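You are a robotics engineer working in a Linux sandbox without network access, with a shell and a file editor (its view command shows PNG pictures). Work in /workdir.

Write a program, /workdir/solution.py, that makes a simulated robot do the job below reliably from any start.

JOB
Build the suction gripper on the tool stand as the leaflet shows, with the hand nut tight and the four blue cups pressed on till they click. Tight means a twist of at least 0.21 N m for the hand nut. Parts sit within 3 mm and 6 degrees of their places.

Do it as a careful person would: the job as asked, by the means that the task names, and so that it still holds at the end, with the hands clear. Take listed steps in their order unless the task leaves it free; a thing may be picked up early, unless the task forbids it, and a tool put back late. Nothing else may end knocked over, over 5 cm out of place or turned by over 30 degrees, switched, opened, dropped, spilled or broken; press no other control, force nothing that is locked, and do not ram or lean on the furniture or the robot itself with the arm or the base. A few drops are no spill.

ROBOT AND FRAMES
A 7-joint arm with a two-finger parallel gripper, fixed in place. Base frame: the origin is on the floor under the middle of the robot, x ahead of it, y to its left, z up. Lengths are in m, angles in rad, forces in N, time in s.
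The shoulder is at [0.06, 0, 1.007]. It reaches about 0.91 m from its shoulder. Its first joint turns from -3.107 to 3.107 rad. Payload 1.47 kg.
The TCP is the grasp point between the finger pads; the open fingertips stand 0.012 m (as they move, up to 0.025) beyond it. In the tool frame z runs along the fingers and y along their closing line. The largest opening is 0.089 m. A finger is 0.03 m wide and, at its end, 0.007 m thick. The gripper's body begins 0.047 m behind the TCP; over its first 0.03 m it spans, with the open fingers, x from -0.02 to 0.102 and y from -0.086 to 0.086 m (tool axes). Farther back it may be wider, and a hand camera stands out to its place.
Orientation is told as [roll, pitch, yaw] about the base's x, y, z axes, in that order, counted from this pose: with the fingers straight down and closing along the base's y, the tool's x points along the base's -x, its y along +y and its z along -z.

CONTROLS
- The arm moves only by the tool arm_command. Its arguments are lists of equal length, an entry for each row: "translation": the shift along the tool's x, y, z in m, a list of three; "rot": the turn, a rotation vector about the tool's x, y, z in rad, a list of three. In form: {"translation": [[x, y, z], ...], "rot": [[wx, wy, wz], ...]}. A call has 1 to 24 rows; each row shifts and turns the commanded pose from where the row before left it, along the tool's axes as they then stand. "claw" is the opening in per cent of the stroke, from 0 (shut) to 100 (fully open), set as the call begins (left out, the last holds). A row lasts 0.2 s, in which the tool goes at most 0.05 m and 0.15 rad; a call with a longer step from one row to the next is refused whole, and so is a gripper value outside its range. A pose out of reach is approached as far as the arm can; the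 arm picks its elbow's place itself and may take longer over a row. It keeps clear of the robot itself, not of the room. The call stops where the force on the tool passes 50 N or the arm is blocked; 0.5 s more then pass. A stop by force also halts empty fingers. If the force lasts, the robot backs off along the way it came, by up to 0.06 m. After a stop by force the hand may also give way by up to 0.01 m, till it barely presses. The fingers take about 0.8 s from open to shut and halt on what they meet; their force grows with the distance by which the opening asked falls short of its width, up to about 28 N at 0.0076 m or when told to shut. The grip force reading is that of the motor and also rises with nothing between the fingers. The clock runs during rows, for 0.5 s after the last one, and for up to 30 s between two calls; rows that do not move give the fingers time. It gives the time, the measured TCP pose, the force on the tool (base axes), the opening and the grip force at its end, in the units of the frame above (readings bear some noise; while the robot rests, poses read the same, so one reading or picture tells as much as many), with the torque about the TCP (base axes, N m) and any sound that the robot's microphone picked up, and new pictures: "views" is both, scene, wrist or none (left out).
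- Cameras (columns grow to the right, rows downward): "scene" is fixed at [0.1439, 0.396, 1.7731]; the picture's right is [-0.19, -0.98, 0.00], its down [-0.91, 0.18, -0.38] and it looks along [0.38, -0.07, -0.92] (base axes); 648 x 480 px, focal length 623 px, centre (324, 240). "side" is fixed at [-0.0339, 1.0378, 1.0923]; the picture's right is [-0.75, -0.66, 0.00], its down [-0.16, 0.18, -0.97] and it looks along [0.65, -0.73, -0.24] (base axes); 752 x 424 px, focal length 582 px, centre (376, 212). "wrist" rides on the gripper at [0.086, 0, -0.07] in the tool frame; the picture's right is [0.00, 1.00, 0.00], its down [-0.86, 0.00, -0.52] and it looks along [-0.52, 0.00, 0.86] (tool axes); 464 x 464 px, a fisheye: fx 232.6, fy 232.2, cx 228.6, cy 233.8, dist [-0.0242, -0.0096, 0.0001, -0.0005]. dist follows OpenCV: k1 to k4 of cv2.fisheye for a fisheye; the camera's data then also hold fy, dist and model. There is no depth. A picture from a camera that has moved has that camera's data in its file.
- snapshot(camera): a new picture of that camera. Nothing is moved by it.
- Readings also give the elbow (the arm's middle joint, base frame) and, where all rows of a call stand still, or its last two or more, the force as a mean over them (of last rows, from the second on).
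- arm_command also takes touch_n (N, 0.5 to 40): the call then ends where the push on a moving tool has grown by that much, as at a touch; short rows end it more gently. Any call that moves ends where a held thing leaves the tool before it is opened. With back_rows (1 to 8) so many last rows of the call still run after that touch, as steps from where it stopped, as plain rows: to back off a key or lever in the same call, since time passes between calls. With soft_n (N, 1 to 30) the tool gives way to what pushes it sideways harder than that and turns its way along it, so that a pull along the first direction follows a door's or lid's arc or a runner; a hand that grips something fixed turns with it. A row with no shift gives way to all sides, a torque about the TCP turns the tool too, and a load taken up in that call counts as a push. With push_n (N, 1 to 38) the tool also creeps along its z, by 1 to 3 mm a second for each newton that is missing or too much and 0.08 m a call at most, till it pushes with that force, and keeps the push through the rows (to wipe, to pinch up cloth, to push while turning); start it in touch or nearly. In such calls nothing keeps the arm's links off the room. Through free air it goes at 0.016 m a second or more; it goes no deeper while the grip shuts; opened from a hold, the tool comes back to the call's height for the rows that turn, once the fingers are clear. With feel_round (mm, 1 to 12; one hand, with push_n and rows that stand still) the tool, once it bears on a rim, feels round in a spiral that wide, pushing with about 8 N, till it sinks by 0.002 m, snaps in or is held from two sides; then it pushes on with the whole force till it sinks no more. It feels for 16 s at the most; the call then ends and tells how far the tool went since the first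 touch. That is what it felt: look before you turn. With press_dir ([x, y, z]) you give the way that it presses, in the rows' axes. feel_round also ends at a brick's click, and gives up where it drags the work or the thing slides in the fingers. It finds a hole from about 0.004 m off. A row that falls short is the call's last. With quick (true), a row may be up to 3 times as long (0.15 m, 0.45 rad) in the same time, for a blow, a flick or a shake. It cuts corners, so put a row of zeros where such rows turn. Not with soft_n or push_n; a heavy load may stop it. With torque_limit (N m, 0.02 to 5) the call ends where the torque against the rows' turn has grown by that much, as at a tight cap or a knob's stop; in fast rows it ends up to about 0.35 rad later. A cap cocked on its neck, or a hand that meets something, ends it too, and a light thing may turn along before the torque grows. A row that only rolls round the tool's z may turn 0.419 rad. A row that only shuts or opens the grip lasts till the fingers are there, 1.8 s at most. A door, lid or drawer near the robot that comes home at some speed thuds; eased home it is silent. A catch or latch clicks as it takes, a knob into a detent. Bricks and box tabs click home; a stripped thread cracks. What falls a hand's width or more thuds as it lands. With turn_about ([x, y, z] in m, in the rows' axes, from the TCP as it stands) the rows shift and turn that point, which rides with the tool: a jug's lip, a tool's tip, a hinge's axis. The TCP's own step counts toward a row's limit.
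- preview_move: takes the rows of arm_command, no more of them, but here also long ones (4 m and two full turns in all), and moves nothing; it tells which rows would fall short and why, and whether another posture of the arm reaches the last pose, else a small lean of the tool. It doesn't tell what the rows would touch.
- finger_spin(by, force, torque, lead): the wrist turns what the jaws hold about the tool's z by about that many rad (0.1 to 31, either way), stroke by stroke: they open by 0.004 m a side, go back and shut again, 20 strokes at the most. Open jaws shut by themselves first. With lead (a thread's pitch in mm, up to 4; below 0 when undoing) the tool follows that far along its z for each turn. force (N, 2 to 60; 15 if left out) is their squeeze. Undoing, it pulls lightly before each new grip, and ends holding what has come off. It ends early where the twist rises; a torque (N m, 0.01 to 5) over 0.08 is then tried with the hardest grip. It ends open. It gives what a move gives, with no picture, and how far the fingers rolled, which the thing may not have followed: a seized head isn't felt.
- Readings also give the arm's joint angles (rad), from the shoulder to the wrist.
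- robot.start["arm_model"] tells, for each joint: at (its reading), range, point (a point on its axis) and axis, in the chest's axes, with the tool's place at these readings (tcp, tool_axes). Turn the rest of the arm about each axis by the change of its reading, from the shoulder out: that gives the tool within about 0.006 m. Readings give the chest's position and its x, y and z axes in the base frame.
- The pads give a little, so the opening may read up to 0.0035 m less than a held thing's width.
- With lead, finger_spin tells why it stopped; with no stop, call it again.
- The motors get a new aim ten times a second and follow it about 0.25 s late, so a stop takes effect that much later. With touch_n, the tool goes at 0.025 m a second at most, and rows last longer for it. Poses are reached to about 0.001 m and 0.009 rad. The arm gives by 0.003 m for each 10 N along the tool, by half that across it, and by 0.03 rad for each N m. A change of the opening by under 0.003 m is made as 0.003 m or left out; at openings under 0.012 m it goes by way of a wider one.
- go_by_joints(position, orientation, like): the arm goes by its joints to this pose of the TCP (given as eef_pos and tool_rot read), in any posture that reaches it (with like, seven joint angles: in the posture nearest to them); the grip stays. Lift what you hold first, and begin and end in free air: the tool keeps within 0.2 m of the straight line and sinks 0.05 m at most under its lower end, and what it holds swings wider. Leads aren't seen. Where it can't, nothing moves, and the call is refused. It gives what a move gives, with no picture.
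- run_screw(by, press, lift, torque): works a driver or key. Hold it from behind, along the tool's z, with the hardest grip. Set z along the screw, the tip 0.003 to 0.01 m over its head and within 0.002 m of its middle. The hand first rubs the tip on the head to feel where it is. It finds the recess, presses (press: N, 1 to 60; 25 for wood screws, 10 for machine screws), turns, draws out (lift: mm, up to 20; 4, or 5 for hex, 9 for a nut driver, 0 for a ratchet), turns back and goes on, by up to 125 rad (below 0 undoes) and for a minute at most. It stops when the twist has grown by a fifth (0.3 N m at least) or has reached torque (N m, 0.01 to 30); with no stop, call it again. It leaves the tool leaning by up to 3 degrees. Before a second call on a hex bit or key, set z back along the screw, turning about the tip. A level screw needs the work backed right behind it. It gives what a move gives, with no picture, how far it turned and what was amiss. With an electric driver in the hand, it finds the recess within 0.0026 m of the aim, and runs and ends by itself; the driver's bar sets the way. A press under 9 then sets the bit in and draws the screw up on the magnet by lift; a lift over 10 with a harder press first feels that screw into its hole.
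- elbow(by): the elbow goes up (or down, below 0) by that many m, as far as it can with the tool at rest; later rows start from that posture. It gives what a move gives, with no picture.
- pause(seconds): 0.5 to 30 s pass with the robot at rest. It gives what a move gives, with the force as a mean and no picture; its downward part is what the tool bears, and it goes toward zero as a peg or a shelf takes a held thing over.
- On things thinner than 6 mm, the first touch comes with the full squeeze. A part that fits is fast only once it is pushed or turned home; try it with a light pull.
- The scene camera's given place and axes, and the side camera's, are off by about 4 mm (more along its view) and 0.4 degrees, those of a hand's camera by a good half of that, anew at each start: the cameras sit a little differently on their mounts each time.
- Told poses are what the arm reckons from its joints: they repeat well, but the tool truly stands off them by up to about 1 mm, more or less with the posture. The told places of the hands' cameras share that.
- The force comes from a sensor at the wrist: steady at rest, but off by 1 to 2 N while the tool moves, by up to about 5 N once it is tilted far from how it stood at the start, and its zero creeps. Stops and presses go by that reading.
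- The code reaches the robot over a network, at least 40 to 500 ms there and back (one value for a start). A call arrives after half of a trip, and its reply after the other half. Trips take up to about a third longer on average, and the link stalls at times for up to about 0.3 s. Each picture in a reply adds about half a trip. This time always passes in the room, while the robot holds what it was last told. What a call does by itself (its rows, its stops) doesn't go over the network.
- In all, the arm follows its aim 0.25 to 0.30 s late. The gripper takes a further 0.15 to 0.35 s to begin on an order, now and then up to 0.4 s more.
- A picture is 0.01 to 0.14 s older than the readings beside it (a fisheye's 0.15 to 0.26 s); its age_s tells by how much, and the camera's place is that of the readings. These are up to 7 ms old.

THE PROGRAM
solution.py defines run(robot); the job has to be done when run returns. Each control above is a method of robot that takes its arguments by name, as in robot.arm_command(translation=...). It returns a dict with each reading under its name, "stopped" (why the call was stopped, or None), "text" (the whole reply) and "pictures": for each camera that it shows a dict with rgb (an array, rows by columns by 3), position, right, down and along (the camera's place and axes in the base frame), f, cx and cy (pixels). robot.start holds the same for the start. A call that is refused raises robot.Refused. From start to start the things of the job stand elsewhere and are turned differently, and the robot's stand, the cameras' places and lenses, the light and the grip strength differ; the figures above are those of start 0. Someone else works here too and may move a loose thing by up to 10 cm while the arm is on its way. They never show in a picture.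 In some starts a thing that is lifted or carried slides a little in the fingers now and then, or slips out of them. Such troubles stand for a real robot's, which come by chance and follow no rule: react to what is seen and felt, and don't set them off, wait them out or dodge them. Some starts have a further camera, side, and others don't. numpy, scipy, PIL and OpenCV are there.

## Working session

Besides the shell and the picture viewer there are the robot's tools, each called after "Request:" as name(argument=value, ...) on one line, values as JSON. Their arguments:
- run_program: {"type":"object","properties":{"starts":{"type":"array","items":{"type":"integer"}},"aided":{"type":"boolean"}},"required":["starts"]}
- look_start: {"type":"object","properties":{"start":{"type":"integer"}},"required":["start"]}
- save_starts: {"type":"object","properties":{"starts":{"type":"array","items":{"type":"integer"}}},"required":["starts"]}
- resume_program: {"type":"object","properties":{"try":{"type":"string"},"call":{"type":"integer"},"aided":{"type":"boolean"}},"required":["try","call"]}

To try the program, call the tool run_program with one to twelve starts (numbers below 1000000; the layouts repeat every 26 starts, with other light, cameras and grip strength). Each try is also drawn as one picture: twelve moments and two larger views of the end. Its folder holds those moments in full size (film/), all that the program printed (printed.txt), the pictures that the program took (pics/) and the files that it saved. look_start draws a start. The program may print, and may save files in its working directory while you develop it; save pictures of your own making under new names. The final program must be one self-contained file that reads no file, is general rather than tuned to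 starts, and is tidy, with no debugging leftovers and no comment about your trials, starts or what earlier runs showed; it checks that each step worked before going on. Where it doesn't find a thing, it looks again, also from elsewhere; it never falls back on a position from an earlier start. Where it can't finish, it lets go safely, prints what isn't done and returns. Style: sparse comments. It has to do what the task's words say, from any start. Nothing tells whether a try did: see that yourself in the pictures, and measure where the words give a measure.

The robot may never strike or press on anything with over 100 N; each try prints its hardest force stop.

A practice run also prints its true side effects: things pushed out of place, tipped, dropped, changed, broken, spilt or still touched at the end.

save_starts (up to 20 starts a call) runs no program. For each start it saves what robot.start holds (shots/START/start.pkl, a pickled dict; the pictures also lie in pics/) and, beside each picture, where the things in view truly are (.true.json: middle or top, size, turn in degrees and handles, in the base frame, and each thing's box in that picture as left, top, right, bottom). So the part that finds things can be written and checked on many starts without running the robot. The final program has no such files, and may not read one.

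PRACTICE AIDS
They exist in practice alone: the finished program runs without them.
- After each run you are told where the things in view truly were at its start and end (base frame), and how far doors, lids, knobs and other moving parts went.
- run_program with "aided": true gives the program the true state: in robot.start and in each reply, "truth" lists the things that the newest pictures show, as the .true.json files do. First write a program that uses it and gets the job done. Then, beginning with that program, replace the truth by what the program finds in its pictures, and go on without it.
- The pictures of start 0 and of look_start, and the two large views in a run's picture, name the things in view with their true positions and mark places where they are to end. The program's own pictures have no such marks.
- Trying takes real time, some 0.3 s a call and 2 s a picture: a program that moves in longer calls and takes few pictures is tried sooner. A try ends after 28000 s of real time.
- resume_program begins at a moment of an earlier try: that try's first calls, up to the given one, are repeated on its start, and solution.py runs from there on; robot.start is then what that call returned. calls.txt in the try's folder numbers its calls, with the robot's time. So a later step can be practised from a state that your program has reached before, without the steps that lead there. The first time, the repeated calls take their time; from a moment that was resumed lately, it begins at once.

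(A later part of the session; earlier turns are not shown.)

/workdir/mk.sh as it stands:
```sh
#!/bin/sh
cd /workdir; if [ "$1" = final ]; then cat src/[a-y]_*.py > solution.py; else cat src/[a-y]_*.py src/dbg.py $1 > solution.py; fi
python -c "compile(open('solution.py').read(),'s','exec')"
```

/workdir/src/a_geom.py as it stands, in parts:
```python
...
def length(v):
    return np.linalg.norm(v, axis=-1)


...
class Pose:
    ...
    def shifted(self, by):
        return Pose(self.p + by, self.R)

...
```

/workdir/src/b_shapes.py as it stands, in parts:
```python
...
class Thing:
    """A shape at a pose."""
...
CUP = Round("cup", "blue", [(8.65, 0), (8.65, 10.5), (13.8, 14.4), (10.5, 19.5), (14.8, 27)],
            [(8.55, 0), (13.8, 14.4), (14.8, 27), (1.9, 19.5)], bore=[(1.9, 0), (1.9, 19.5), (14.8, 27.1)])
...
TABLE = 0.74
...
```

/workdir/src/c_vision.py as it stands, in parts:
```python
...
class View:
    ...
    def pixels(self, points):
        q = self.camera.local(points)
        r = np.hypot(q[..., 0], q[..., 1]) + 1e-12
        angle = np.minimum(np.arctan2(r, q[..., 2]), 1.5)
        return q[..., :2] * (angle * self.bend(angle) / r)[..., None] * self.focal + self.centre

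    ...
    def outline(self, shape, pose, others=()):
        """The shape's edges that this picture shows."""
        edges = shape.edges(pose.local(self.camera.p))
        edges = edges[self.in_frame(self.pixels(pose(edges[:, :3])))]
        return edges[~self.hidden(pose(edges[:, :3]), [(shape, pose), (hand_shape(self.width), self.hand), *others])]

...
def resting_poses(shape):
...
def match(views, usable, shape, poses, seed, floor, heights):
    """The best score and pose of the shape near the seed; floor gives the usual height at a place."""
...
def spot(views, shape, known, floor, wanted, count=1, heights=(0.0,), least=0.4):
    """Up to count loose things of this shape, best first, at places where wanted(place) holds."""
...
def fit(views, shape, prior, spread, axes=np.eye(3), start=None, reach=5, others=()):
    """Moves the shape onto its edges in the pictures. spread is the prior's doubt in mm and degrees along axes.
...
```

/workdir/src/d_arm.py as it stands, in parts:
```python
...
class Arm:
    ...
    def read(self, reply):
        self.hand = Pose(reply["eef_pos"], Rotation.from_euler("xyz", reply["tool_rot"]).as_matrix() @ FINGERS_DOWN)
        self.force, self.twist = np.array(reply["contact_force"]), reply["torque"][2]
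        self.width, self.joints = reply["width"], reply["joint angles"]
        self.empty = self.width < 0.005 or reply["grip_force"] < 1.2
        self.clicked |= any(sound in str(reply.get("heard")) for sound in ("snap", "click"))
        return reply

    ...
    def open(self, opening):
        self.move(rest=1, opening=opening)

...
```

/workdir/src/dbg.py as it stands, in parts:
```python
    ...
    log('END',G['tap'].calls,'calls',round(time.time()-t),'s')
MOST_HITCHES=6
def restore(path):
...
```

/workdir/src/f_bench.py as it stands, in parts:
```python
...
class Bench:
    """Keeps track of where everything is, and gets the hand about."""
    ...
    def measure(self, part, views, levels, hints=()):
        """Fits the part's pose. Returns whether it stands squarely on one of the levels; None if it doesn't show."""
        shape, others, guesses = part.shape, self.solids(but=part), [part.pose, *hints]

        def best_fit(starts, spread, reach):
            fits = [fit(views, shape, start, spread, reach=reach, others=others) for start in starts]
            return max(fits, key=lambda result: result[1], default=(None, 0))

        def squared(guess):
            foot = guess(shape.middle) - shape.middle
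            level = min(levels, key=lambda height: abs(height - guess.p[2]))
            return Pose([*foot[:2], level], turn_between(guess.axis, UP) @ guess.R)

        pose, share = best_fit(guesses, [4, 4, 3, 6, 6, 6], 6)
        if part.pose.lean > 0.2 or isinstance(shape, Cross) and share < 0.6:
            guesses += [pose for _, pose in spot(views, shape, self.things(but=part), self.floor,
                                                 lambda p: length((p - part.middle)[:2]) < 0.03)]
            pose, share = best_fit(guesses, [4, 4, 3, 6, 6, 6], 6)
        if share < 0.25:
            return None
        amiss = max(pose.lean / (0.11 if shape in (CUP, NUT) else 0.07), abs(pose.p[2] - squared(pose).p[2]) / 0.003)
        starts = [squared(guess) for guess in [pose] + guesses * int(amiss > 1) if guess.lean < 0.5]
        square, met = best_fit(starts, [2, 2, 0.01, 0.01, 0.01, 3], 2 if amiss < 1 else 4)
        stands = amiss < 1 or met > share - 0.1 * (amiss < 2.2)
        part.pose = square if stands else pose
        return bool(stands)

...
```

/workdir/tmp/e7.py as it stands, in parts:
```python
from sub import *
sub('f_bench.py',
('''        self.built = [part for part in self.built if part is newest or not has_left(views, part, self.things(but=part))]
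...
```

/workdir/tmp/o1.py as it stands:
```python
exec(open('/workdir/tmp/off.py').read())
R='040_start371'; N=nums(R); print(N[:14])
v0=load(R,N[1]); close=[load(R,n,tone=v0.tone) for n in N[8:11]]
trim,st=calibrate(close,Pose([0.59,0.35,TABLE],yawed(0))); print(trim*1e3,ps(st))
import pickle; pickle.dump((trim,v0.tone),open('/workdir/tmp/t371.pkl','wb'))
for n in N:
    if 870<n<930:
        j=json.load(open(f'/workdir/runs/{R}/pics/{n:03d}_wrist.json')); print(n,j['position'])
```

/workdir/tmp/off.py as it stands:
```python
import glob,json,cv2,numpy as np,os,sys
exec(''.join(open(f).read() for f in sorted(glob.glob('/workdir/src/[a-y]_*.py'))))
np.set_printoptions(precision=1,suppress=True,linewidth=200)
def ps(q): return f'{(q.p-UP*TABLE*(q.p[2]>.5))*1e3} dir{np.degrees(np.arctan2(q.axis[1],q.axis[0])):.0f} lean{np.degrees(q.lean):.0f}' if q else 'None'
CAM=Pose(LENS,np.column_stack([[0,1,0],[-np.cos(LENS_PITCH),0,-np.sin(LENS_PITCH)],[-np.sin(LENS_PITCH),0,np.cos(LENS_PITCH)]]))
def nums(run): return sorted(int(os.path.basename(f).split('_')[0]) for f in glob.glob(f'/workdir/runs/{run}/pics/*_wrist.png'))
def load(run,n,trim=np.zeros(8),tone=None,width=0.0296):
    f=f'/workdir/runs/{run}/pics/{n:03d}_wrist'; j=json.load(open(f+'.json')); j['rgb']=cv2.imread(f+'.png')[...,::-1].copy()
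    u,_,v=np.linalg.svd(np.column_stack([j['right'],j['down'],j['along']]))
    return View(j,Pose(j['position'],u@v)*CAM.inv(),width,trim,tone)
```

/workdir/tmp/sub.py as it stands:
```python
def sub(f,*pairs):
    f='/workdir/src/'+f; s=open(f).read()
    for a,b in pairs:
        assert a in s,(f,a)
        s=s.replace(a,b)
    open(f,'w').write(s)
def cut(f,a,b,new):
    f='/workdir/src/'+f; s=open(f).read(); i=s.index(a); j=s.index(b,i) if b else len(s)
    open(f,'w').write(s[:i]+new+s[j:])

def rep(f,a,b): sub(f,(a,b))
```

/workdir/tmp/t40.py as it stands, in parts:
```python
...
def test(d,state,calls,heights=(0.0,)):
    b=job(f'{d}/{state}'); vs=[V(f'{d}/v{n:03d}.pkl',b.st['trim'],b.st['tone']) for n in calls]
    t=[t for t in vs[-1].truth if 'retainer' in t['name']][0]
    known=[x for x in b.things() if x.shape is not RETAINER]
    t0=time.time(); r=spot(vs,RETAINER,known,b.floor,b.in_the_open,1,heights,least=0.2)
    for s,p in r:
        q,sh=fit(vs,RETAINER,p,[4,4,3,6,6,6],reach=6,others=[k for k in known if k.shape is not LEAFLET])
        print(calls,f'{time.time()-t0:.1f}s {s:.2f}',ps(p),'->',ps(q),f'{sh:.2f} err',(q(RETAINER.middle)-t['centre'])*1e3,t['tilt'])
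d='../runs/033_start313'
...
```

```bash
cd /workdir && cat > tmp/o2.py <<'E'
exec(open('/workdir/tmp/off.py').read())
import pickle
R='040_start371'; N=nums(R); trim,tone=pickle.load(open('/workdir/tmp/t371.pkl','rb'))
P={n:json.load(open(f'/workdir/runs/{R}/pics/{n:03d}_wrist.json'))['position'] for n in N}
pairs=[(a,b) for a,b in zip(N,N[1:]) if a>700 and b-a<=3 and abs(P[a][2]-0.96)<0.004 and abs(P[b][2]-0.96)<0.004]
ims=[]
for a,b in pairs[:12]:
    V=[load(R,n,trim,tone) for n in (a,b)]
    r=spot(V,CUP,[],lambda p:TABLE,lambda p:length(p[:2]-[0.38,0.42])<0.12)
    if not r: print(a,'none'); continue
    s,p=r[0]; q,sh=fit(V,CUP,p,[4,4,3,6,6,6],reach=6)
    m=p(CUP.middle)
    allf=[fit(V,CUP,g.shifted([m[0],m[1],TABLE]),[4,4,3,6,6,6],reach=6) for g in resting_poses(CUP)]
    bq,bs=max(allf,key=lambda r:r[1])
    print(a,f'spot {s:.2f}',ps(p),'| fit',f'{sh:.2f}',ps(q),'| best',f'{bs:.2f}',ps(bq),np.array([x[1] for x in allf]).round(2)*100)
    for v in V:
        c=v.pixels(m).astype(int); im=np.uint8(v.rgb[c[1]-25:c[1]+25,c[0]-25:c[0]+25,::-1]); im=cv2.resize(im,None,fx=5,fy=5,interpolation=cv2.INTER_CUBIC)
        for pose,col in((q,(0,0,255)),):
            for x in v.pixels(pose(v.outline(CUP,pose)[:,:3])): cv2.circle(im,tuple(np.int32((x-c+25.5)*5)),1,col,-1)
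        cv2.putText(im,str(a),(2,12),0,0.4,(0,0,255),1); ims.append(im)
while len(ims)%6: ims.append(np.zeros_like(ims[0]))
cv2.imwrite('/workdir/a.png',np.vstack([np.hstack(ims[i:i+6]) for i in range(0,len(ims),6)]))
E
python3 tmp/o2.py
```

```text
703 spot 0.71 [397.5 401.7  11.7] dir-30 lean83 | fit 0.83 [399.1 403.8   9.4] dir-38 lean74 | best 0.84 [399.1 403.9   9.4] dir-39 lean74 [43. 38. 29. 26. 29. 32. 32. 36. 33. 32. 23. 25. 84. 83.]
724 spot 0.68 [399.8 401.   11.7] dir-30 lean83 | fit 0.89 [401.1 403.   13.6] dir-41 lean87 | best 0.89 [401.1 403.   13.6] dir-41 lean87 [33. 37. 28. 32. 22. 29. 30. 33. 35. 31. 25. 23. 88. 89.]
751 spot 0.70 [368.8 410.4  11.7] dir-30 lean83 | fit 0.90 [368.  409.3  13.7] dir-22 lean87 | best 0.90 [368.  409.3  13.7] dir-22 lean87 [32. 36. 88. 28. 36. 30. 28. 40. 35. 28. 34. 31. 29. 90.]
775 spot 0.71 [374.2 414.4  11.7] dir-30 lean83 | fit 0.88 [375.  415.9  13.5] dir-39 lean87 | best 0.88 [375.  415.9  13.5] dir-39 lean87 [34. 36. 30. 26. 24. 25. 35. 36. 37. 31. 24. 24. 88. 88.]
805 spot 0.71 [369.7 410.7  11.7] dir-30 lean83 | fit 0.90 [370.7 412.1  13.6] dir-38 lean86 | best 0.90 [370.7 412.2  13.6] dir-39 lean86 [34. 40. 26. 27. 25. 27. 38. 33. 37. 29. 19. 26. 90. 90.]
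831 spot 0.70 [361.2 416.5  11.7] dir150 lean83 | fit 0.85 [360.2 416.1   9.6] dir143 lean74 | best 0.85 [360.2 416.1   9.6] dir143 lean74 [43. 40. 39. 25. 30. 29. 84. 85. 24. 27. 37. 24. 34. 38.]
860 spot 0.70 [399.  396.2  11.7] dir150 lean83 | fit 0.88 [397.7 394.2   9. ] dir142 lean74 | best 0.88 [397.7 394.2   9. ] dir142 lean74 [45. 39. 27. 24. 28. 21. 87. 88. 28. 25. 29. 24. 33. 35.]
885 spot 0.70 [396.7 400.7  11.7] dir150 lean83 | fit 0.93 [395.5 398.2  13.8] dir141 lean87 | best 0.93 [395.5 398.2  13.9] dir141 lean87 [33. 37. 34. 32. 31. 29. 93. 93. 27. 26. 32. 25. 36. 38.]
913 spot 0.71 [393.7 393.4  11.7] dir150 lean83 | fit 0.92 [392.7 391.1  13.8] dir142 lean87 | best 0.93 [392.7 391.1  13.8] dir141 lean87 [35. 40. 32. 28. 23. 28. 93. 92. 28. 28. 31. 28. 37. 32.]
938 spot 0.72 [394.7 396.2  11.7] dir150 lean83 | fit 0.92 [393.8 394.1  13.6] dir143 lean87 | best 0.92 [393.7 394.1  13.6] dir143 lean87 [32. 37. 36. 27. 28. 25. 92. 92. 26. 31. 32. 24. 36. 35.]
964 spot 0.72 [394.4 395.3  11.7] dir150 lean83 | fit 0.90 [393.4 393.1  13.8] dir142 lean87 | best 0.90 [393.4 393.1  13.7] dir142 lean87 [33. 40. 33. 30. 24. 27. 90. 90. 26. 29. 32. 28. 39. 35.]
989 spot 0.74 [393.4 396.9  11.7] dir150 lean83 | fit 0.87 [392.8 395.4  13.8] dir144 lean87 | best 0.87 [392.8 395.4  13.8] dir144 lean87 [32. 37. 33. 30. 25. 27. 86. 87. 41. 31. 33. 25. 38. 33.]
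```

View /workdir/a.png

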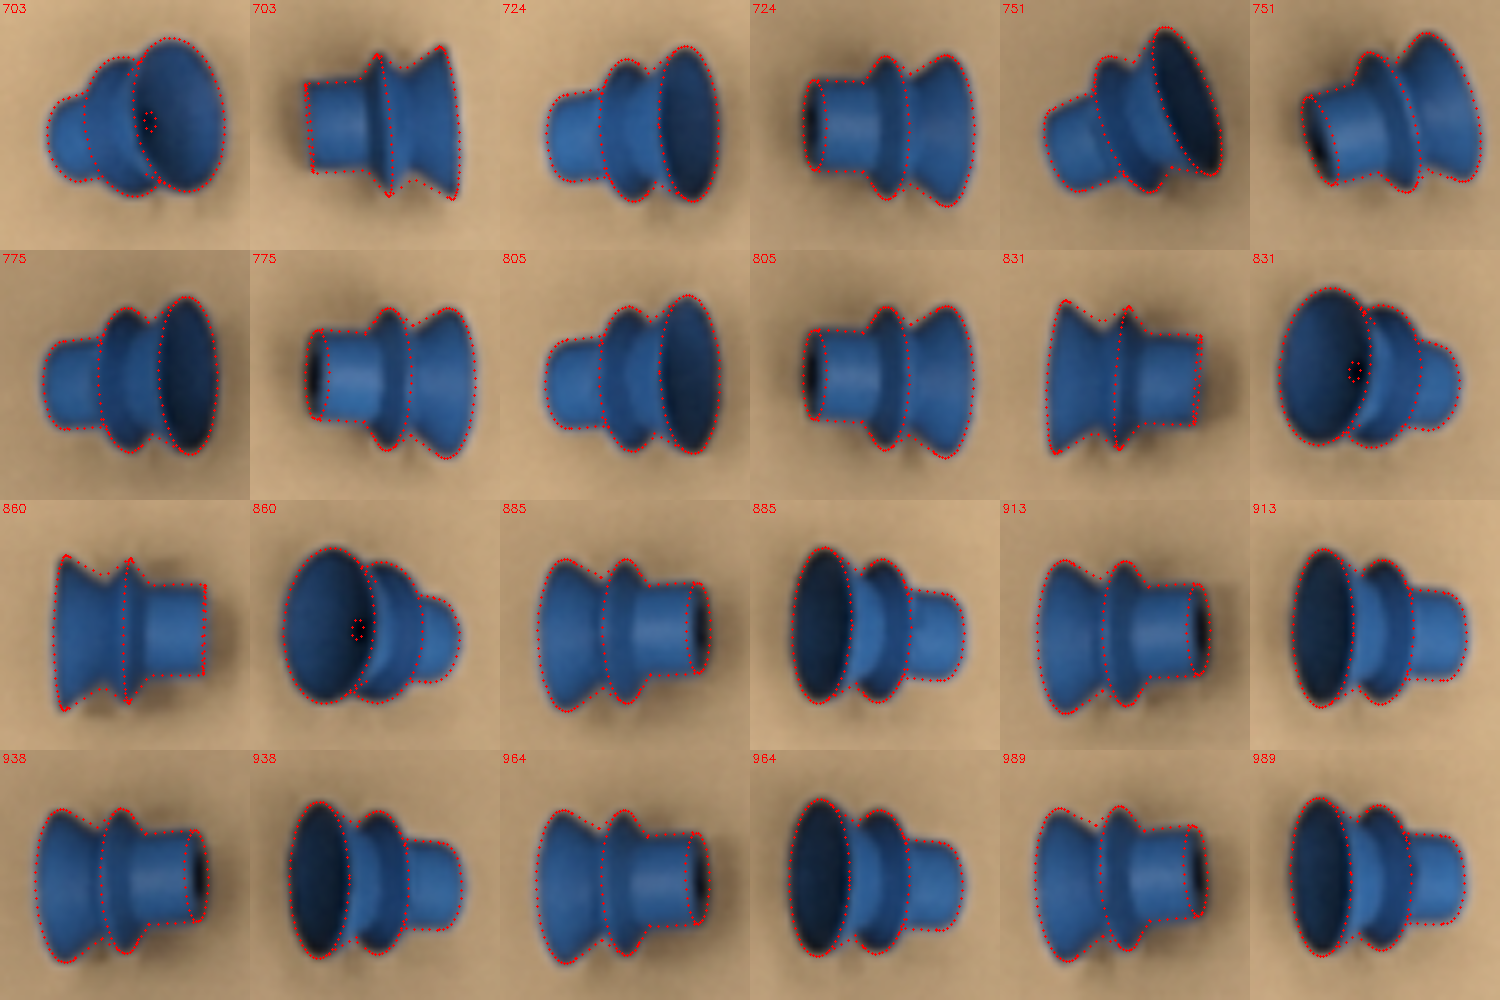

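```bash
cd /workdir && cat > tmp/o3.py <<'E'
exec(open('/workdir/tmp/off.py').read())
import pickle
R='040_start371'; N=nums(R); trim,tone=pickle.load(open('/workdir/tmp/t371.pkl','rb'))
P={n:json.load(open(f'/workdir/runs/{R}/pics/{n:03d}_wrist.json'))['position'] for n in N}
pairs=[(a,b) for a,b in zip(N,N[1:]) if a>700 and b-a<=3 and abs(P[a][2]-0.96)<0.004 and abs(P[b][2]-0.96)<0.004]
B=Bench.__new__(Bench); B.fixtures,B.built,B.loose=[],[],[]
for a,b in pairs:
    V=[load(R,n,trim,tone) for n in (a,b)]
    r=spot(V,CUP,[],lambda p:TABLE,lambda p:length(p[:2]-[0.38,0.42])<0.12)
    if not r: continue
    m=r[0][1](CUP.middle); part=Thing(CUP,Pose([m[0]+.002,m[1]-.001,TABLE])); B.loose=[part]
    res=B.measure(part,V,[TABLE]); print(a,'spot',ps(r[0][1]),'| measure',res,ps(part.pose),round(fit(V,CUP,part.pose,[.01]*6,reach=1)[1],2))
E
python3 tmp/o3.py
cat > tmp/sharestat.py <<'E'
import re,glob,sys
import numpy as np
from collections import defaultdict
D=defaultdict(list)
for f in sorted(sum([glob.glob(f'/workdir/runs/{r}*/log.txt') for r in sys.argv[1:]],[])):
    ph=''
    for l in open(f):
        if l.startswith('['): ph=l.split()[1]
        m=re.match(r'  fit@(\d+) best_fit (\w+) \[(.*?)\] y\S+ a\[(.*?)\] d\[.*?\] s(\S+) \| err \[(.*?)\] tilt (\d+)',l)
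        if m:
            a=np.array(m[4].split(),float); e=np.array(m[6].split(),float)
            if np.abs(a).max()>0.05:
                good=np.linalg.norm(e)<6 and abs(np.degrees(np.arcsin(min(np.linalg.norm(np.radians(a)),1)))-min(int(m[7]),180-int(m[7])))<12
                D[m[2],ph,good].append(float(m[5]))
for k,v in sorted(D.items()): print(k,len(v),np.percentile(v,[0,1,5,50,95,100]).round(2))
E
python3 tmp/sharestat.py 032 033 034 035 036
```

```text
703 spot [397.5 401.7  11.7] dir-30 lean83 | measure False [410.9 396.  -13.4] dir-40 lean8 0.42
724 spot [399.8 401.   11.7] dir-30 lean83 | measure False [413.9 393.7  -8.3] dir-60 lean5 0.34
751 spot [368.8 410.4  11.7] dir-30 lean83 | measure True [381.7 404.5  -0. ] dir32 lean0 0.29
775 spot [374.2 414.4  11.7] dir-30 lean83 | measure False [387.2 406.8  -7.2] dir-68 lean9 0.35
805 spot [369.7 410.7  11.7] dir-30 lean83 | measure False [383.5 404.5  -6.7] dir-72 lean11 0.32
831 spot [361.2 416.5  11.7] dir150 lean83 | measure False [345.8 425.2  -6. ] dir2 lean14 0.34
860 spot [399.  396.2  11.7] dir150 lean83 | measure False [381.3 409.   -2.2] dir-45 lean25 0.28
885 spot [396.7 400.7  11.7] dir150 lean83 | measure True [386.8 404.6   0. ] dir135 lean0 0.28
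913 spot [393.7 393.4  11.7] dir150 lean83 | measure True [383.9 397.7   0. ] dir-178 lean0 0.3
938 spot [394.7 396.2  11.7] dir150 lean83 | measure True [385.  400.1   0. ] dir155 lean0 0.24
964 spot [394.4 395.3  11.7] dir150 lean83 | measure True [384.7 399.5   0. ] dir-139 lean0 0.27
989 spot [393.4 396.9  11.7] dir150 lean83 | measure True [383.9 401.4   0. ] dir-152 lean0 0.28
1016 spot [392.5 395.2  11.7] dir150 lean83 | measure True [382.8 399.7   0. ] dir152 lean0 0.3
1039 spot [393.  395.5  11.7] dir150 lean83 | measure True [383.3 399.6   0. ] dir139 lean0 0.29
1066 spot [393.2 397.3  11.7] dir150 lean83 | measure True [383.8 401.4   0. ] dir120 lean0 0.27
1093 spot [395.4 395.4  11.7] dir150 lean83 | measure True [385.5 399.6   0. ] dir150 lean0 0.29
1128 spot [395.  397.5  11.7] dir150 lean83 | measure True [385.2 401.5   0. ] dir-143 lean0 0.28
1153 spot [394.9 396.2  11.7] dir150 lean83 | measure True [385.5 400.2   0. ] dir102 lean0 0.25
1183 spot [394.6 396.8  11.7] dir150 lean83 | measure True [385.  400.9   0. ] dir-73 lean0 0.26
1215 spot [394.9 396.2  11.7] dir150 lean83 | measure True [385.2 400.2   0. ] dir-178 lean0 0.27
1242 spot [393.  396.1  11.7] dir150 lean83 | measure True [383.3 400.3   0. ] dir170 lean0 0.29
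1270 spot [381.3 379.8  11.7] dir150 lean83 | measure True [372.1 385.7   0. ] dir4 lean0 0.25
1276 spot [381.2 380.   11.7] dir150 lean83 | measure True [372.2 385.2   0. ] dir-169 lean0 0.27
1300 spot [357.7 375.3   0. ] dir0 lean0 | measure True [358.  374.8   0. ] dir-154 lean0 0.85
('cup', 'examine', np.False_) 7 [0.32 0.32 0.32 0.35 0.39 0.4 ]
('cup', 'examine', np.True_) 499 [0.   0.75 0.81 0.92 0.97 1.  ]
('cup', 'inspect', np.False_) 3 [0.32 0.32 0.32 0.37 0.46 0.47]
('cup', 'inspect', np.True_) 480 [0.68 0.72 0.76 0.89 0.97 0.98]
('manifold', 'examine', np.True_) 67 [0.67 0.69 0.7  0.86 0.92 0.93]
('manifold', 'inspect', np.True_) 115 [0.61 0.61 0.65 0.83 0.91 0.92]
('nut', 'examine', np.True_) 121 [0.   0.13 0.72 0.87 0.92 0.96]
('nut', 'inspect', np.True_) 118 [0.74 0.76 0.78 0.89 0.92 0.93]
('retainer', 'examine', np.False_) 3 [0.26 0.26 0.26 0.27 0.38 0.39]
('retainer', 'examine', np.True_) 96 [0.71 0.74 0.79 0.92 0.95 0.96]
('retainer', 'inspect', np.True_) 120 [0.56 0.7  0.76 0.87 0.91 0.92]
('stem', 'examine', np.False_) 1 [0.42 0.42 0.42 0.42 0.42 0.42]
('stem', 'examine', np.True_) 367 [0.6  0.67 0.72 0.82 0.9  0.94]
('stem', 'inspect', np.True_) 478 [0.63 0.69 0.71 0.8  0.88 0.91]
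```

```bash
cd /workdir/tmp && python3 - <<'E'
from sub import *
rep('f_bench.py','''        if part.pose.lean > 0.2 or isinstance(shape, Cross) and share < 0.6:
''','''        if part.pose.lean > 0.2 or share < 0.6:
''')
E
cd .. && python3 tmp/o3.py; grep -n 'best_fit cup.* s0\.[34]' runs/03[2-6]*/log.txt | cut -c1-220 | head -30
```

```text
703 spot [397.5 401.7  11.7] dir-30 lean83 | measure False [399.1 403.8   9.4] dir-38 lean74 0.84
724 spot [399.8 401.   11.7] dir-30 lean83 | measure False [401.1 403.   13.6] dir-41 lean87 0.89
751 spot [368.8 410.4  11.7] dir-30 lean83 | measure False [368.  409.3  13.7] dir-22 lean87 0.9
775 spot [374.2 414.4  11.7] dir-30 lean83 | measure False [375.  415.9  13.5] dir-39 lean87 0.88
805 spot [369.7 410.7  11.7] dir-30 lean83 | measure False [370.7 412.1  13.6] dir-38 lean86 0.9
831 spot [361.2 416.5  11.7] dir150 lean83 | measure False [360.2 416.1   9.6] dir143 lean74 0.85
860 spot [399.  396.2  11.7] dir150 lean83 | measure False [397.7 394.2   9. ] dir142 lean74 0.88
885 spot [396.7 400.7  11.7] dir150 lean83 | measure False [395.5 398.2  13.8] dir141 lean87 0.94
913 spot [393.7 393.4  11.7] dir150 lean83 | measure False [392.7 391.1  13.8] dir142 lean87 0.91
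938 spot [394.7 396.2  11.7] dir150 lean83 | measure False [393.8 394.1  13.6] dir143 lean87 0.92
964 spot [394.4 395.3  11.7] dir150 lean83 | measure False [393.4 393.1  13.8] dir142 lean87 0.89
989 spot [393.4 396.9  11.7] dir150 lean83 | measure False [392.8 395.4  13.8] dir144 lean87 0.87
1016 spot [392.5 395.2  11.7] dir150 lean83 | measure False [391.6 393.2  13.7] dir142 lean87 0.9
1039 spot [393.  395.5  11.7] dir150 lean83 | measure False [391.9 393.3  13.4] dir141 lean87 0.88
1066 spot [393.2 397.3  11.7] dir150 lean83 | measure False [392.4 395.4  13.5] dir143 lean87 0.92
1093 spot [395.4 395.4  11.7] dir150 lean83 | measure False [394.2 393.3  13.4] dir142 lean87 0.88
1128 spot [395.  397.5  11.7] dir150 lean83 | measure False [393.8 395.3  13.6] dir142 lean88 0.92
1153 spot [394.9 396.2  11.7] dir150 lean83 | measure False [394.  393.8  14.1] dir141 lean87 0.9
1183 spot [394.6 396.8  11.7] dir150 lean83 | measure False [393.6 394.7  13.8] dir142 lean87 0.89
1215 spot [394.9 396.2  11.7] dir150 lean83 | measure False [394.  394.1  13.6] dir142 lean87 0.92
1242 spot [393.  396.1  11.7] dir150 lean83 | measure False [392.1 394.2  13.5] dir143 lean87 0.92
1270 spot [381.3 379.8  11.7] dir150 lean83 | measure False [381.6 379.4  13.9] dir149 lean87 0.9
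1276 spot [381.2 380.   11.7] dir150 lean83 | measure False [381.4 379.3  14.4] dir149 lean87 0.91
1300 spot [357.7 375.3   0. ] dir0 lean0 | measure True [358.  374.8   0. ] dir-154 lean0 0.85
runs/032_start301/log.txt:616:  fit@476 best_fit cup [ 579.9 -129.6   12.6] y-14.3 a[-53.9  16.4] d[ 1.8 -1.2 -7.2] s0.39 | err [-2.8  0.3 -2.9] tilt 72
runs/033_start304/log.txt:484:  fit@380 best_fit cup [600.  352.2  84.3] y-143.6 a[-14.4  -4.7] d[5.2 2.  3.3] s0.47 | err [ 5.6  0.1 -7.7] tilt 0
runs/034_start313/log.txt:613:  fit@460 best_fit cup [591.8  49.8  91.7] y1.6 a[-0. -0.] d[0.1 0.1 0. ] s0.47 | err [-0.2 -0.2  0.2] tilt 0
runs/034_start316/log.txt:646:  fit@488 best_fit cup [ 580.3 -124.3   13.2] y-12.2 a[-54.6  15.4] d[ 2.3  3.2 -6.8] s0.41 | err [-3.5  2.3 -1.7] tilt 72
runs/034_start316/log.txt:648:  fit@488 best_fit cup [ 580.3 -124.3   13.2] y-12.2 a[-54.6  15.4] d[ 2.3  3.2 -6.8] s0.41 | err [-3.5  2.3 -1.7] tilt 72
runs/034_start322/log.txt:670:  fit@512 best_fit cup [593.5 359.6  84.7] y-147.8 a[ -5.4 -16.1] d[1.8 4.9 4.3] s0.37 | err [ 0.3  5.8 -7.4] tilt 0
runs/035_start335/log.txt:651:  fit@509 best_fit cup [633.6 399.1  77.1] y-144.0 a[17.5 -1.2] d[-2.6 -1.2  1.7] s0.32 | err [ -3.3  -1.2 -15.1] tilt 0
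runs/036_start342/log.txt:616:  fit@466 best_fit cup [417.7 331.7  -1.5] y0.7 a[  5.5 -16.2] d[-1.5  3.4 -2.1] s0.33 | err [-1.   3.9 -2.6] tilt 86
runs/036_start342/log.txt:617:  fit@466 best_fit cup [419.7 325.   -0. ] y-0.1 a[-0. -0.] d[ 0.7 -2.9 -0. ] s0.30 | err [-0.3  1.  -0.5] tilt 86
runs/036_start342/log.txt:618:  fit@466 best_fit cup [419.9 324.9  -0. ] y0.0 a[-0. -0.] d[-0.7  0.4 -0. ] s0.31 | err [-0.1  0.9 -0.5] tilt 86
runs/036_start342/log.txt:648:  fit@491 best_fit cup [421.5 365.9  -1. ] y-134.9 a[13.  -9.7] d[-5.6 -2.2 -1.3] s0.40 | err [-1.4  3.6 -2. ] tilt 86
runs/036_start342/log.txt:686:  fit@522 best_fit cup [425.7 370.5  -1.2] y-136.4 a[  4.2 -17.3] d[-2.7  0.2 -3.3] s0.35 | err [-1.3  2.4 -2.4] tilt 86
runs/036_start342/log.txt:688:  fit@522 best_fit cup [428.7 365.2  -0. ] y-135.2 a[ 0. -0.] d[-0.7 -1.1 -0. ] s0.31 | err [ 0.7  1.2 -0.5] tilt 86
runs/036_start343/log.txt:532:  fit@400 best_fit cup [414.  398.9  17.8] y48.1 a[-39.9 -40.8] d[-3.6  2.  -0.6] s0.32 | err [-0.4 -6.7  3.6] tilt 72
runs/036_start343/log.txt:534:  fit@400 best_fit cup [414.  398.9  17.8] y48.1 a[-39.9 -40.8] d[-3.6  2.  -0.6] s0.32 | err [-0.4 -6.7  3.6] tilt 72
runs/036_start343/log.txt:637:  fit@479 best_fit cup [412.3 343.6   4.4] y-144.9 a[-40.6 -34.8] d[ 1.6 -1.2 -9.6] s0.37 | err [ 9.8  5.4 -3.7] tilt 72
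runs/036_start343/log.txt:639:  fit@479 best_fit cup [412.3 343.6   4.4] y-144.9 a[-40.6 -34.8] d[ 1.6 -1.2 -9.6] s0.37 | err [ 9.8  5.4 -3.7] tilt 72
```

```bash
cd /workdir && sed -i 's/^MOST_HITCHES=6/MOST_HITCHES=9/' src/dbg.py && ./mk.sh
```

```text
(no output)
```

Request:
run_program(starts=[371,372,359,342,343,320,373,374,375,376,377,378], aided=true)

```text
start 371: the program ran to its end; ended at 1259 s after 594 calls; force stops 0; side effects: none; picture: runs/041_start371/film.png
truly, at the start (base frame, m): cross manifold middle [0.456, 0.602, 0.75], turned -67.0 degrees; cross retainer middle [0.69, 0.52, 0.758], turned -90.0 degrees; brass stem middle [0.633, 0.404, 0.769], turned -126.0 degrees; brass stem middle [0.53, 0.411, 0.769], turned -142.0 degrees; brass stem middle [0.462, 0.4, 0.769], turned -19.0 degrees; brass stem middle [0.725, 0.169, 0.748], turned -96.0 degrees; suction cup middle [0.759, 0.364, 0.754], turned 27.0 degrees; suction cup middle [0.65, -0.041, 0.754], turned 72.0 degrees; suction cup middle [0.495, 0.069, 0.759], turned -10.0 degrees; suction cup middle [0.317, 0.31, 0.754], turned 90.0 degrees; hand nut middle [0.647, 0.322, 0.751], turned -111.0 degrees
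truly, at the end (base frame, m): cross manifold middle [0.591, 0.35, 0.785], turned -90.0 degrees; cross retainer middle [0.591, 0.35, 0.801], turned -91.0 degrees; brass stem middle [0.54, 0.35, 0.809], turned -88.0 degrees; brass stem middle [0.591, 0.4, 0.809], turned -157.0 degrees; brass stem middle [0.641, 0.35, 0.809], turned -44.0 degrees; brass stem middle [0.59, 0.3, 0.809], turned 164.0 degrees; suction cup middle [0.54, 0.35, 0.845], turned 35.0 degrees; suction cup middle [0.59, 0.3, 0.845], turned -161.0 degrees; suction cup middle [0.641, 0.35, 0.845], turned 23.0 degrees; suction cup middle [0.591, 0.4, 0.845], turned 74.0 degrees; hand nut middle [0.59, 0.35, 0.813], turned 165.0 degrees
Hitch: the part left the fingers
The nut is tightened to 0.41 N m.
Hitch: the part left the fingers
The gripper is built.

start 372: the program ran to its end; ended at 1247 s after 534 calls; force stops 0; side effects: none; picture: runs/041_start372/film.png
truly, at the start (base frame, m): cross manifold middle [0.398, 0.353, 0.75], turned -107.0 degrees; cross retainer middle [0.69, 0.37, 0.758], turned -90.0 degrees; brass stem middle [0.695, 0.236, 0.769], turned -78.0 degrees; brass stem middle [0.668, 0.142, 0.769], turned -33.0 degrees; brass stem middle [0.556, 0.054, 0.774], turned -149.0 degrees; brass stem middle [0.755, 0.156, 0.769], turned -87.0 degrees; suction cup middle [0.514, 0.231, 0.754], turned -162.0 degrees; suction cup middle [0.727, 0.037, 0.754], turned 98.0 degrees; suction cup middle [0.45, 0.14, 0.754], turned -126.0 degrees; suction cup middle [0.444, 0.015, 0.754], turned 51.0 degrees; hand nut middle [0.72, -0.049, 0.749], turned -97.0 degrees
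truly, at the end (base frame, m): cross manifold middle [0.591, 0.2, 0.785], turned -180.0 degrees; cross retainer middle [0.591, 0.2, 0.801], turned -90.0 degrees; brass stem middle [0.591, 0.25, 0.809], turned -50.0 degrees; brass stem middle [0.641, 0.201, 0.809], turned -26.0 degrees; brass stem middle [0.541, 0.201, 0.809], turned -133.0 degrees; brass stem middle [0.591, 0.151, 0.809], turned -85.0 degrees; suction cup middle [0.591, 0.25, 0.845], turned 111.0 degrees; suction cup middle [0.541, 0.201, 0.845], turned 141.0 degrees; suction cup middle [0.641, 0.201, 0.845], turned -106.0 degrees; suction cup middle [0.591, 0.151, 0.845], turned 64.0 degrees; hand nut middle [0.59, 0.2, 0.813], turned -105.0 degrees
Hitch: the part left the fingers
Hitch: the part left the fingers
The nut is tightened to 0.40 N m.
The gripper is built.

start 359: the program ran to its end; ended at 955 s after 455 calls; force stops 0; side effects: none; picture: runs/041_start359/film.png
truly, at the start (base frame, m): cross manifold middle [0.466, 0.26, 0.75], turned -3.0 degrees; cross retainer middle [0.69, 0.27, 0.758], turned -90.0 degrees; brass stem middle [0.598, -0.089, 0.774], turned -6.0 degrees; brass stem middle [0.45, -0.153, 0.769], turned 1.0 degrees; brass stem middle [0.472, 0.061, 0.769], turned -51.0 degrees; brass stem middle [0.683, -0.065, 0.769], turned 32.0 degrees; suction cup middle [0.661, 0.045, 0.754], turned -126.0 degrees; suction cup middle [0.514, 0.14, 0.754], turned -50.0 degrees; suction cup middle [0.393, 0.098, 0.754], turned 70.0 degrees; suction cup middle [0.703, -0.252, 0.754], turned -100.0 degrees; hand nut middle [0.702, 0.129, 0.749], turned -109.0 degrees
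truly, at the end (base frame, m): cross manifold middle [0.591, 0.1, 0.785], turned -1.0 degrees; cross retainer middle [0.591, 0.101, 0.801], turned -91.0 degrees; brass stem middle [0.591, 0.051, 0.809], turned 6.0 degrees; brass stem middle [0.592, 0.151, 0.809], turned 38.0 degrees; brass stem middle [0.641, 0.1, 0.809], turned -50.0 degrees; brass stem middle [0.541, 0.101, 0.809], turned 77.0 degrees; suction cup middle [0.541, 0.101, 0.845], turned -68.0 degrees; suction cup middle [0.641, 0.1, 0.845], turned 0.0 degrees; suction cup middle [0.591, 0.051, 0.845], turned 61.0 degrees; suction cup middle [0.592, 0.151, 0.845], turned -63.0 degrees; hand nut middle [0.59, 0.1, 0.813], turned -121.0 degrees; leaflet middle [0.885, 0.163, 0.873], turned -89.0 degrees
The nut is tightened to 0.37 N m.
The gripper is built.

start 342: the program ran to its end; ended at 1385 s after 688 calls; force stops 0; side effects: none; picture: runs/041_start342/film.png
truly, at the start (base frame, m): cross manifold middle [0.472, 0.499, 0.75], turned -173.0 degrees; cross retainer middle [0.69, 0.47, 0.758], turned -90.0 degrees; brass stem middle [0.75, 0.026, 0.769], turned 0.0 degrees; brass stem middle [0.424, 0.333, 0.769], turned 111.0 degrees; brass stem middle [0.651, 0.323, 0.769], turned -97.0 degrees; brass stem middle [0.738, 0.139, 0.769], turned -39.0 degrees; suction cup middle [0.458, 0.128, 0.754], turned -2.0 degrees; suction cup middle [0.707, 0.236, 0.754], turned -9.0 degrees; suction cup middle [0.508, 0.268, 0.754], turned -178.0 degrees; suction cup middle [0.626, -0.1, 0.754], turned 148.0 degrees; hand nut middle [0.482, -0.046, 0.749], turned 131.0 degrees
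truly, at the end (base frame, m): cross manifold middle [0.59, 0.3, 0.785], turned 180.0 degrees; cross retainer middle [0.591, 0.3, 0.801], turned -91.0 degrees; brass stem middle [0.591, 0.25, 0.809], turned 23.0 degrees; brass stem middle [0.641, 0.3, 0.809], turned 97.0 degrees; brass stem middle [0.591, 0.351, 0.809], turned -104.0 degrees; brass stem middle [0.54, 0.3, 0.809], turned -29.0 degrees; suction cup middle [0.54, 0.3, 0.845], turned 23.0 degrees; suction cup middle [0.591, 0.351, 0.845], turned 42.0 degrees; suction cup middle [0.641, 0.3, 0.845], turned 168.0 degrees; suction cup middle [0.591, 0.25, 0.845], turned 13.0 degrees; hand nut middle [0.59, 0.3, 0.813], turned 128.0 degrees
Hitch: the part left the fingers
Hitch: a part has been moved
Hitch: the nut does not go on
The nut is tightened to 0.35 N m.
The gripper is built.

start 343: the program ran to its end; ended at 983 s after 443 calls; force stops 0; side effects: none; picture: runs/041_start343/film.png
truly, at the start (base frame, m): cross manifold middle [0.404, 0.593, 0.75], turned 125.0 degrees; cross retainer middle [0.69, 0.52, 0.758], turned -90.0 degrees; brass stem middle [0.387, 0.371, 0.769], turned 150.0 degrees; brass stem middle [0.608, 0.143, 0.774], turned 94.0 degrees; brass stem middle [0.57, 0.425, 0.769], turned 50.0 degrees; brass stem middle [0.719, 0.161, 0.769], turned -176.0 degrees; suction cup middle [0.689, 0.066, 0.754], turned -161.0 degrees; suction cup middle [0.692, 0.304, 0.754], turned -46.0 degrees; suction cup middle [0.568, 0.084, 0.759], turned -22.0 degrees; suction cup middle [0.776, 0.064, 0.754], turned 46.0 degrees; hand nut middle [0.5, 0.418, 0.749], turned 87.0 degrees
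truly, at the end (base frame, m): cross manifold middle [0.59, 0.349, 0.785], turned 90.0 degrees; cross retainer middle [0.591, 0.349, 0.801], turned -90.0 degrees; brass stem middle [0.641, 0.349, 0.809], turned 133.0 degrees; brass stem middle [0.54, 0.349, 0.809], turned 138.0 degrees; brass stem middle [0.59, 0.4, 0.809], turned 138.0 degrees; brass stem middle [0.59, 0.3, 0.809], turned -161.0 degrees; suction cup middle [0.59, 0.3, 0.845], turned -123.0 degrees; suction cup middle [0.59, 0.4, 0.845], turned -92.0 degrees; suction cup middle [0.54, 0.349, 0.845], turned -87.0 degrees; suction cup middle [0.641, 0.349, 0.845], turned 72.0 degrees; hand nut middle [0.59, 0.35, 0.813], turned -27.0 degrees
The nut is tightened to 0.38 N m.
The gripper is built.

start 320: the program ran to its end; ended at 1224 s after 641 calls; force stops 0; side effects: none; picture: runs/041_start320/film.png
truly, at the start (base frame, m): cross manifold middle [0.398, 0.353, 0.75], turned -107.0 degrees; cross retainer middle [0.69, 0.37, 0.758], turned -90.0 degrees; brass stem middle [0.695, 0.236, 0.769], turned -78.0 degrees; brass stem middle [0.668, 0.142, 0.769], turned -33.0 degrees; brass stem middle [0.556, 0.054, 0.774], turned -149.0 degrees; brass stem middle [0.755, 0.156, 0.769], turned -87.0 degrees; suction cup middle [0.514, 0.231, 0.754], turned -162.0 degrees; suction cup middle [0.727, 0.037, 0.754], turned 98.0 degrees; suction cup middle [0.45, 0.14, 0.754], turned -126.0 degrees; suction cup middle [0.444, 0.015, 0.754], turned 51.0 degrees; hand nut middle [0.72, -0.049, 0.749], turned -97.0 degrees
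truly, at the end (base frame, m): cross manifold middle [0.59, 0.2, 0.785], turned 179.0 degrees; cross retainer middle [0.59, 0.199, 0.801], turned -91.0 degrees; brass stem middle [0.541, 0.201, 0.809], turned -81.0 degrees; brass stem middle [0.592, 0.25, 0.809], turned -21.0 degrees; brass stem middle [0.641, 0.199, 0.809], turned -126.0 degrees; brass stem middle [0.59, 0.15, 0.809], turned -96.0 degrees; suction cup middle [0.641, 0.199, 0.845], turned 165.0 degrees; suction cup middle [0.541, 0.201, 0.845], turned 152.0 degrees; suction cup middle [0.592, 0.25, 0.845], turned -96.0 degrees; suction cup middle [0.59, 0.15, 0.845], turned 65.0 degrees; hand nut middle [0.59, 0.2, 0.813], turned -97.0 degrees
Hitch: a part has been moved
Hitch: the part left the fingers
Hitch: the fingers did not close on the stem
Hitch: the part left the fingers
The nut is tightened to 0.39 N m.
The gripper is built.

start 373: the program ran to its end; ended at 1059 s after 530 calls; force stops 0; side effects: none; picture: runs/041_start373/film.png
truly, at the start (base frame, m): cross manifold middle [0.486, 0.549, 0.75], turned 68.0 degrees; cross retainer middle [0.69, 0.52, 0.758], turned -90.0 degrees; brass stem middle [0.732, 0.285, 0.769], turned 31.0 degrees; brass stem middle [0.694, 0.405, 0.769], turned -156.0 degrees; brass stem middle [0.487, 0.35, 0.769], turned 176.0 degrees; brass stem middle [0.747, 0.196, 0.769], turned -78.0 degrees; suction cup middle [0.512, 0.425, 0.754], turned -104.0 degrees; suction cup middle [0.685, -0.08, 0.754], turned 43.0 degrees; suction cup middle [0.594, 0.167, 0.759], turned -46.0 degrees; suction cup middle [0.685, 0.277, 0.754], turned -15.0 degrees; hand nut middle [0.71, 0.107, 0.749], turned -58.0 degrees
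truly, at the end (base frame, m): cross manifold middle [0.591, 0.35, 0.785], turned 0.0 degrees; cross retainer middle [0.591, 0.35, 0.801], turned -89.0 degrees; brass stem middle [0.541, 0.349, 0.809], turned 52.0 degrees; brass stem middle [0.641, 0.35, 0.809], turned 17.0 degrees; brass stem middle [0.59, 0.4, 0.809], turned -170.0 degrees; brass stem middle [0.591, 0.3, 0.809], turned -88.0 degrees; suction cup middle [0.59, 0.4, 0.845], turned -178.0 degrees; suction cup middle [0.641, 0.35, 0.845], turned 82.0 degrees; suction cup middle [0.591, 0.3, 0.845], turned -9.0 degrees; suction cup middle [0.541, 0.349, 0.845], turned -60.0 degrees; hand nut middle [0.59, 0.35, 0.813], turned -64.0 degrees
Hitch: a part has been moved
Hitch: the part left the fingers
The nut is tightened to 0.35 N m.
The gripper is built.

start 374: the program ran to its end; ended at 1371 s after 661 calls; force stops 0; side effects: none; picture: runs/041_start374/film.png
truly, at the start (base frame, m): cross manifold middle [0.478, 0.322, 0.75], turned 32.0 degrees; cross retainer middle [0.69, 0.47, 0.758], turned -90.0 degrees; brass stem middle [0.767, 0.163, 0.769], turned 38.0 degrees; brass stem middle [0.511, 0.16, 0.774], turned -75.0 degrees; brass stem middle [0.682, 0.107, 0.769], turned -51.0 degrees; brass stem middle [0.539, -0.116, 0.769], turned -107.0 degrees; suction cup middle [0.343, 0.22, 0.754], turned -46.0 degrees; suction cup middle [0.69, 0.306, 0.754], turned 150.0 degrees; suction cup middle [0.617, 0.193, 0.759], turned 43.0 degrees; suction cup middle [0.738, -0.01, 0.754], turned 32.0 degrees; hand nut middle [0.762, 0.102, 0.749], turned 43.0 degrees
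truly, at the end (base frame, m): cross manifold middle [0.59, 0.299, 0.785], turned 0.0 degrees; cross retainer middle [0.591, 0.3, 0.801], turned -89.0 degrees; brass stem middle [0.54, 0.299, 0.809], turned 47.0 degrees; brass stem middle [0.589, 0.35, 0.809], turned -61.0 degrees; brass stem middle [0.64, 0.3, 0.809], turned -35.0 degrees; brass stem middle [0.591, 0.249, 0.809], turned -130.0 degrees; suction cup middle [0.64, 0.3, 0.845], turned -57.0 degrees; suction cup middle [0.589, 0.35, 0.845], turned -180.0 degrees; suction cup middle [0.54, 0.299, 0.845], turned 102.0 degrees; suction cup middle [0.591, 0.249, 0.845], turned -78.0 degrees; hand nut middle [0.59, 0.3, 0.813], turned 16.0 degrees
Hitch: the part left the fingers
Hitch: the fingers did not close on the stem
Hitch: the fingers did not close on the stem
The nut is tightened to 0.38 N m.
Hitch: the part left the fingers
The gripper is built.

start 375: the program ran to its end; ended at 1035 s after 472 calls; force stops 0; side effects: none; picture: runs/041_start375/film.png
truly, at the start (base frame, m): cross manifold middle [0.379, 0.307, 0.75], turned 90.0 degrees; cross retainer middle [0.69, 0.47, 0.758], turned -90.0 degrees; brass stem middle [0.54, 0.119, 0.774], turned -138.0 degrees; brass stem middle [0.615, 0.036, 0.774], turned 168.0 degrees; brass stem middle [0.743, 0.049, 0.769], turned 109.0 degrees; brass stem middle [0.688, 0.352, 0.769], turned -25.0 degrees; suction cup middle [0.759, 0.234, 0.754], turned -71.0 degrees; suction cup middle [0.549, 0.048, 0.759], turned 32.0 degrees; suction cup middle [0.38, 0.177, 0.754], turned 47.0 degrees; suction cup middle [0.478, 0.225, 0.754], turned -150.0 degrees; hand nut middle [0.347, 0.103, 0.749], turned -150.0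 degrees
truly, at the end (base frame, m): cross manifold middle [0.591, 0.3, 0.785], turned 91.0 degrees; cross retainer middle [0.59, 0.301, 0.801], turned -89.0 degrees; brass stem middle [0.591, 0.25, 0.809], turned -129.0 degrees; brass stem middle [0.59, 0.35, 0.809], turned 130.0 degrees; brass stem middle [0.641, 0.301, 0.809], turned 133.0 degrees; brass stem middle [0.541, 0.3, 0.809], turned -11.0 degrees; suction cup middle [0.541, 0.3, 0.845], turned -57.0 degrees; suction cup middle [0.641, 0.301, 0.845], turned 32.0 degrees; suction cup middle [0.59, 0.35, 0.845], turned 51.0 degrees; suction cup middle [0.591, 0.25, 0.845], turned 138.0 degrees; hand nut middle [0.59, 0.3, 0.813], turned -177.0 degrees
The nut is tightened to 0.35 N m.
Hitch: a part has been moved
The gripper is built.

start 376: the program ran to its end; ended at 932 s after 471 calls; force stops 0; side effects: none; picture: runs/041_start376/film.png
truly, at the start (base frame, m): cross manifold middle [0.389, 0.48, 0.75], turned -1.0 degrees; cross retainer middle [0.69, 0.47, 0.758], turned -90.0 degrees; brass stem middle [0.636, 0.332, 0.769], turned -104.0 degrees; brass stem middle [0.707, 0.298, 0.769], turned 92.0 degrees; brass stem middle [0.591, 0.02, 0.774], turned 95.0 degrees; brass stem middle [0.711, 0.239, 0.769], turned 88.0 degrees; suction cup middle [0.399, 0.346, 0.754], turned 154.0 degrees; suction cup middle [0.705, -0.006, 0.754], turned 14.0 degrees; suction cup middle [0.591, 0.15, 0.759], turned 118.0 degrees; suction cup middle [0.533, 0.34, 0.754], turned 25.0 degrees; hand nut middle [0.558, 0.092, 0.754], turned 111.0 degrees
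truly, at the end (base frame, m): cross manifold middle [0.59, 0.3, 0.785], turned -91.0 degrees; cross retainer middle [0.591, 0.3, 0.801], turned -91.0 degrees; brass stem middle [0.59, 0.25, 0.809], turned -108.0 degrees; brass stem middle [0.541, 0.3, 0.809], turned 111.0 degrees; brass stem middle [0.641, 0.298, 0.809], turned 121.0 degrees; brass stem middle [0.592, 0.349, 0.809], turned 103.0 degrees; suction cup middle [0.592, 0.349, 0.845], turned 142.0 degrees; suction cup middle [0.59, 0.25, 0.845], turned 39.0 degrees; suction cup middle [0.541, 0.3, 0.845], turned -123.0 degrees; suction cup middle [0.641, 0.298, 0.845], turned 84.0 degrees; hand nut middle [0.59, 0.3, 0.813], turned -176.0 degrees
The nut is tightened to 0.38 N m.
The gripper is built.

start 377: the program ran to its end; ended at 1320 s after 581 calls; force stops 0; side effects: none; picture: runs/041_start377/film.png
truly, at the start (base frame, m): cross manifold middle [0.475, 0.167, 0.75], turned 110.0 degrees; cross retainer middle [0.69, 0.17, 0.758], turned -90.0 degrees; brass stem middle [0.451, 0.043, 0.769], turned 152.0 degrees; brass stem middle [0.588, -0.134, 0.774], turned 153.0 degrees; brass stem middle [0.59, -0.194, 0.774], turned -125.0 degrees; brass stem middle [0.379, -0.141, 0.769], turned -69.0 degrees; suction cup middle [0.718, -0.038, 0.754], turned 104.0 degrees; suction cup middle [0.496, 0.017, 0.754], turned -3.0 degrees; suction cup middle [0.529, -0.398, 0.754], turned -93.0 degrees; suction cup middle [0.542, -0.281, 0.759], turned -6.0 degrees; hand nut middle [0.719, 0.022, 0.749], turned -83.0 degrees
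truly, at the end (base frame, m): cross manifold middle [0.59, 0.0, 0.785], turned 91.0 degrees; cross retainer middle [0.591, 0.0, 0.801], turned -89.0 degrees; brass stem middle [0.64, 0.0, 0.809], turned 146.0 degrees; brass stem middle [0.59, 0.05, 0.809], turned 173.0 degrees; brass stem middle [0.541, -0.001, 0.809], turned -104.0 degrees; brass stem middle [0.592, -0.05, 0.809], turned -50.0 degrees; suction cup middle [0.64, 0.0, 0.845], turned 108.0 degrees; suction cup middle [0.59, 0.05, 0.845], turned 12.0 degrees; suction cup middle [0.592, -0.05, 0.845], turned 31.0 degrees; suction cup middle [0.541, -0.001, 0.845], turned 80.0 degrees; hand nut middle [0.59, 0.0, 0.813], turned -86.0 degrees; leaflet middle [0.907, 0.018, 0.873], turned -90.0 degrees
Hitch: the part left the fingers
The nut is tightened to 0.39 N m.
Hitch: a part has been moved
Hitch: the part left the fingers
The gripper is built.

start 378: the program ran to its end; ended at 2970 s after 1715 calls; force stops 0; side effects: none; picture: runs/041_start378/film.png
truly, at the start (base frame, m): cross manifold middle [0.514, 0.364, 0.75], turned -99.0 degrees; cross retainer middle [0.74, 0.42, 0.758], turned -90.0 degrees; brass stem middle [0.661, -0.046, 0.774], turned 92.0 degrees; brass stem middle [0.727, 0.189, 0.769], turned 97.0 degrees; brass stem middle [0.786, 0.213, 0.769], turned 68.0 degrees; brass stem middle [0.795, 0.09, 0.769], turned 137.0 degrees; suction cup middle [0.418, 0.202, 0.754], turned 110.0 degrees; suction cup middle [0.473, 0.157, 0.754], turned -27.0 degrees; suction cup middle [0.675, -0.153, 0.754], turned 118.0 degrees; suction cup middle [0.7, 0.252, 0.754], turned 173.0 degrees; hand nut middle [0.52, 0.03, 0.749], turned 133.0 degrees
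truly, at the end (base frame, m): cross manifold middle [0.641, 0.25, 0.785], turned -180.0 degrees; cross retainer middle [0.74, 0.42, 0.758], turned -90.0 degrees; brass stem middle [0.661, -0.046, 0.774], turned 92.0 degrees; brass stem middle [0.691, 0.251, 0.809], turned 102.0 degrees; brass stem middle [0.476, 0.316, 0.748], turned -47.0 degrees; brass stem middle [0.795, 0.09, 0.769], turned 137.0 degrees; suction cup middle [0.418, 0.202, 0.754], turned 110.0 degrees; suction cup middle [0.473, 0.157, 0.754], turned -27.0 degrees; suction cup middle [0.675, -0.153, 0.754], turned 118.0 degrees; suction cup middle [0.359, 0.378, 0.754], turned -135.0 degrees; hand nut middle [0.52, 0.03, 0.749], turned 133.0 degrees
Hitch: the part left the fingers
Hitch: the fingers did not close on the stem
Hitch: the part left the fingers
Hitch: the fingers did not close on the stem
Hitch: the part left the fingers
Hitch: the fingers did not close on the stem
Not done: 3 x stem, 1 x retainer, 1 x nut, 4 x cup, tightening the nut
```

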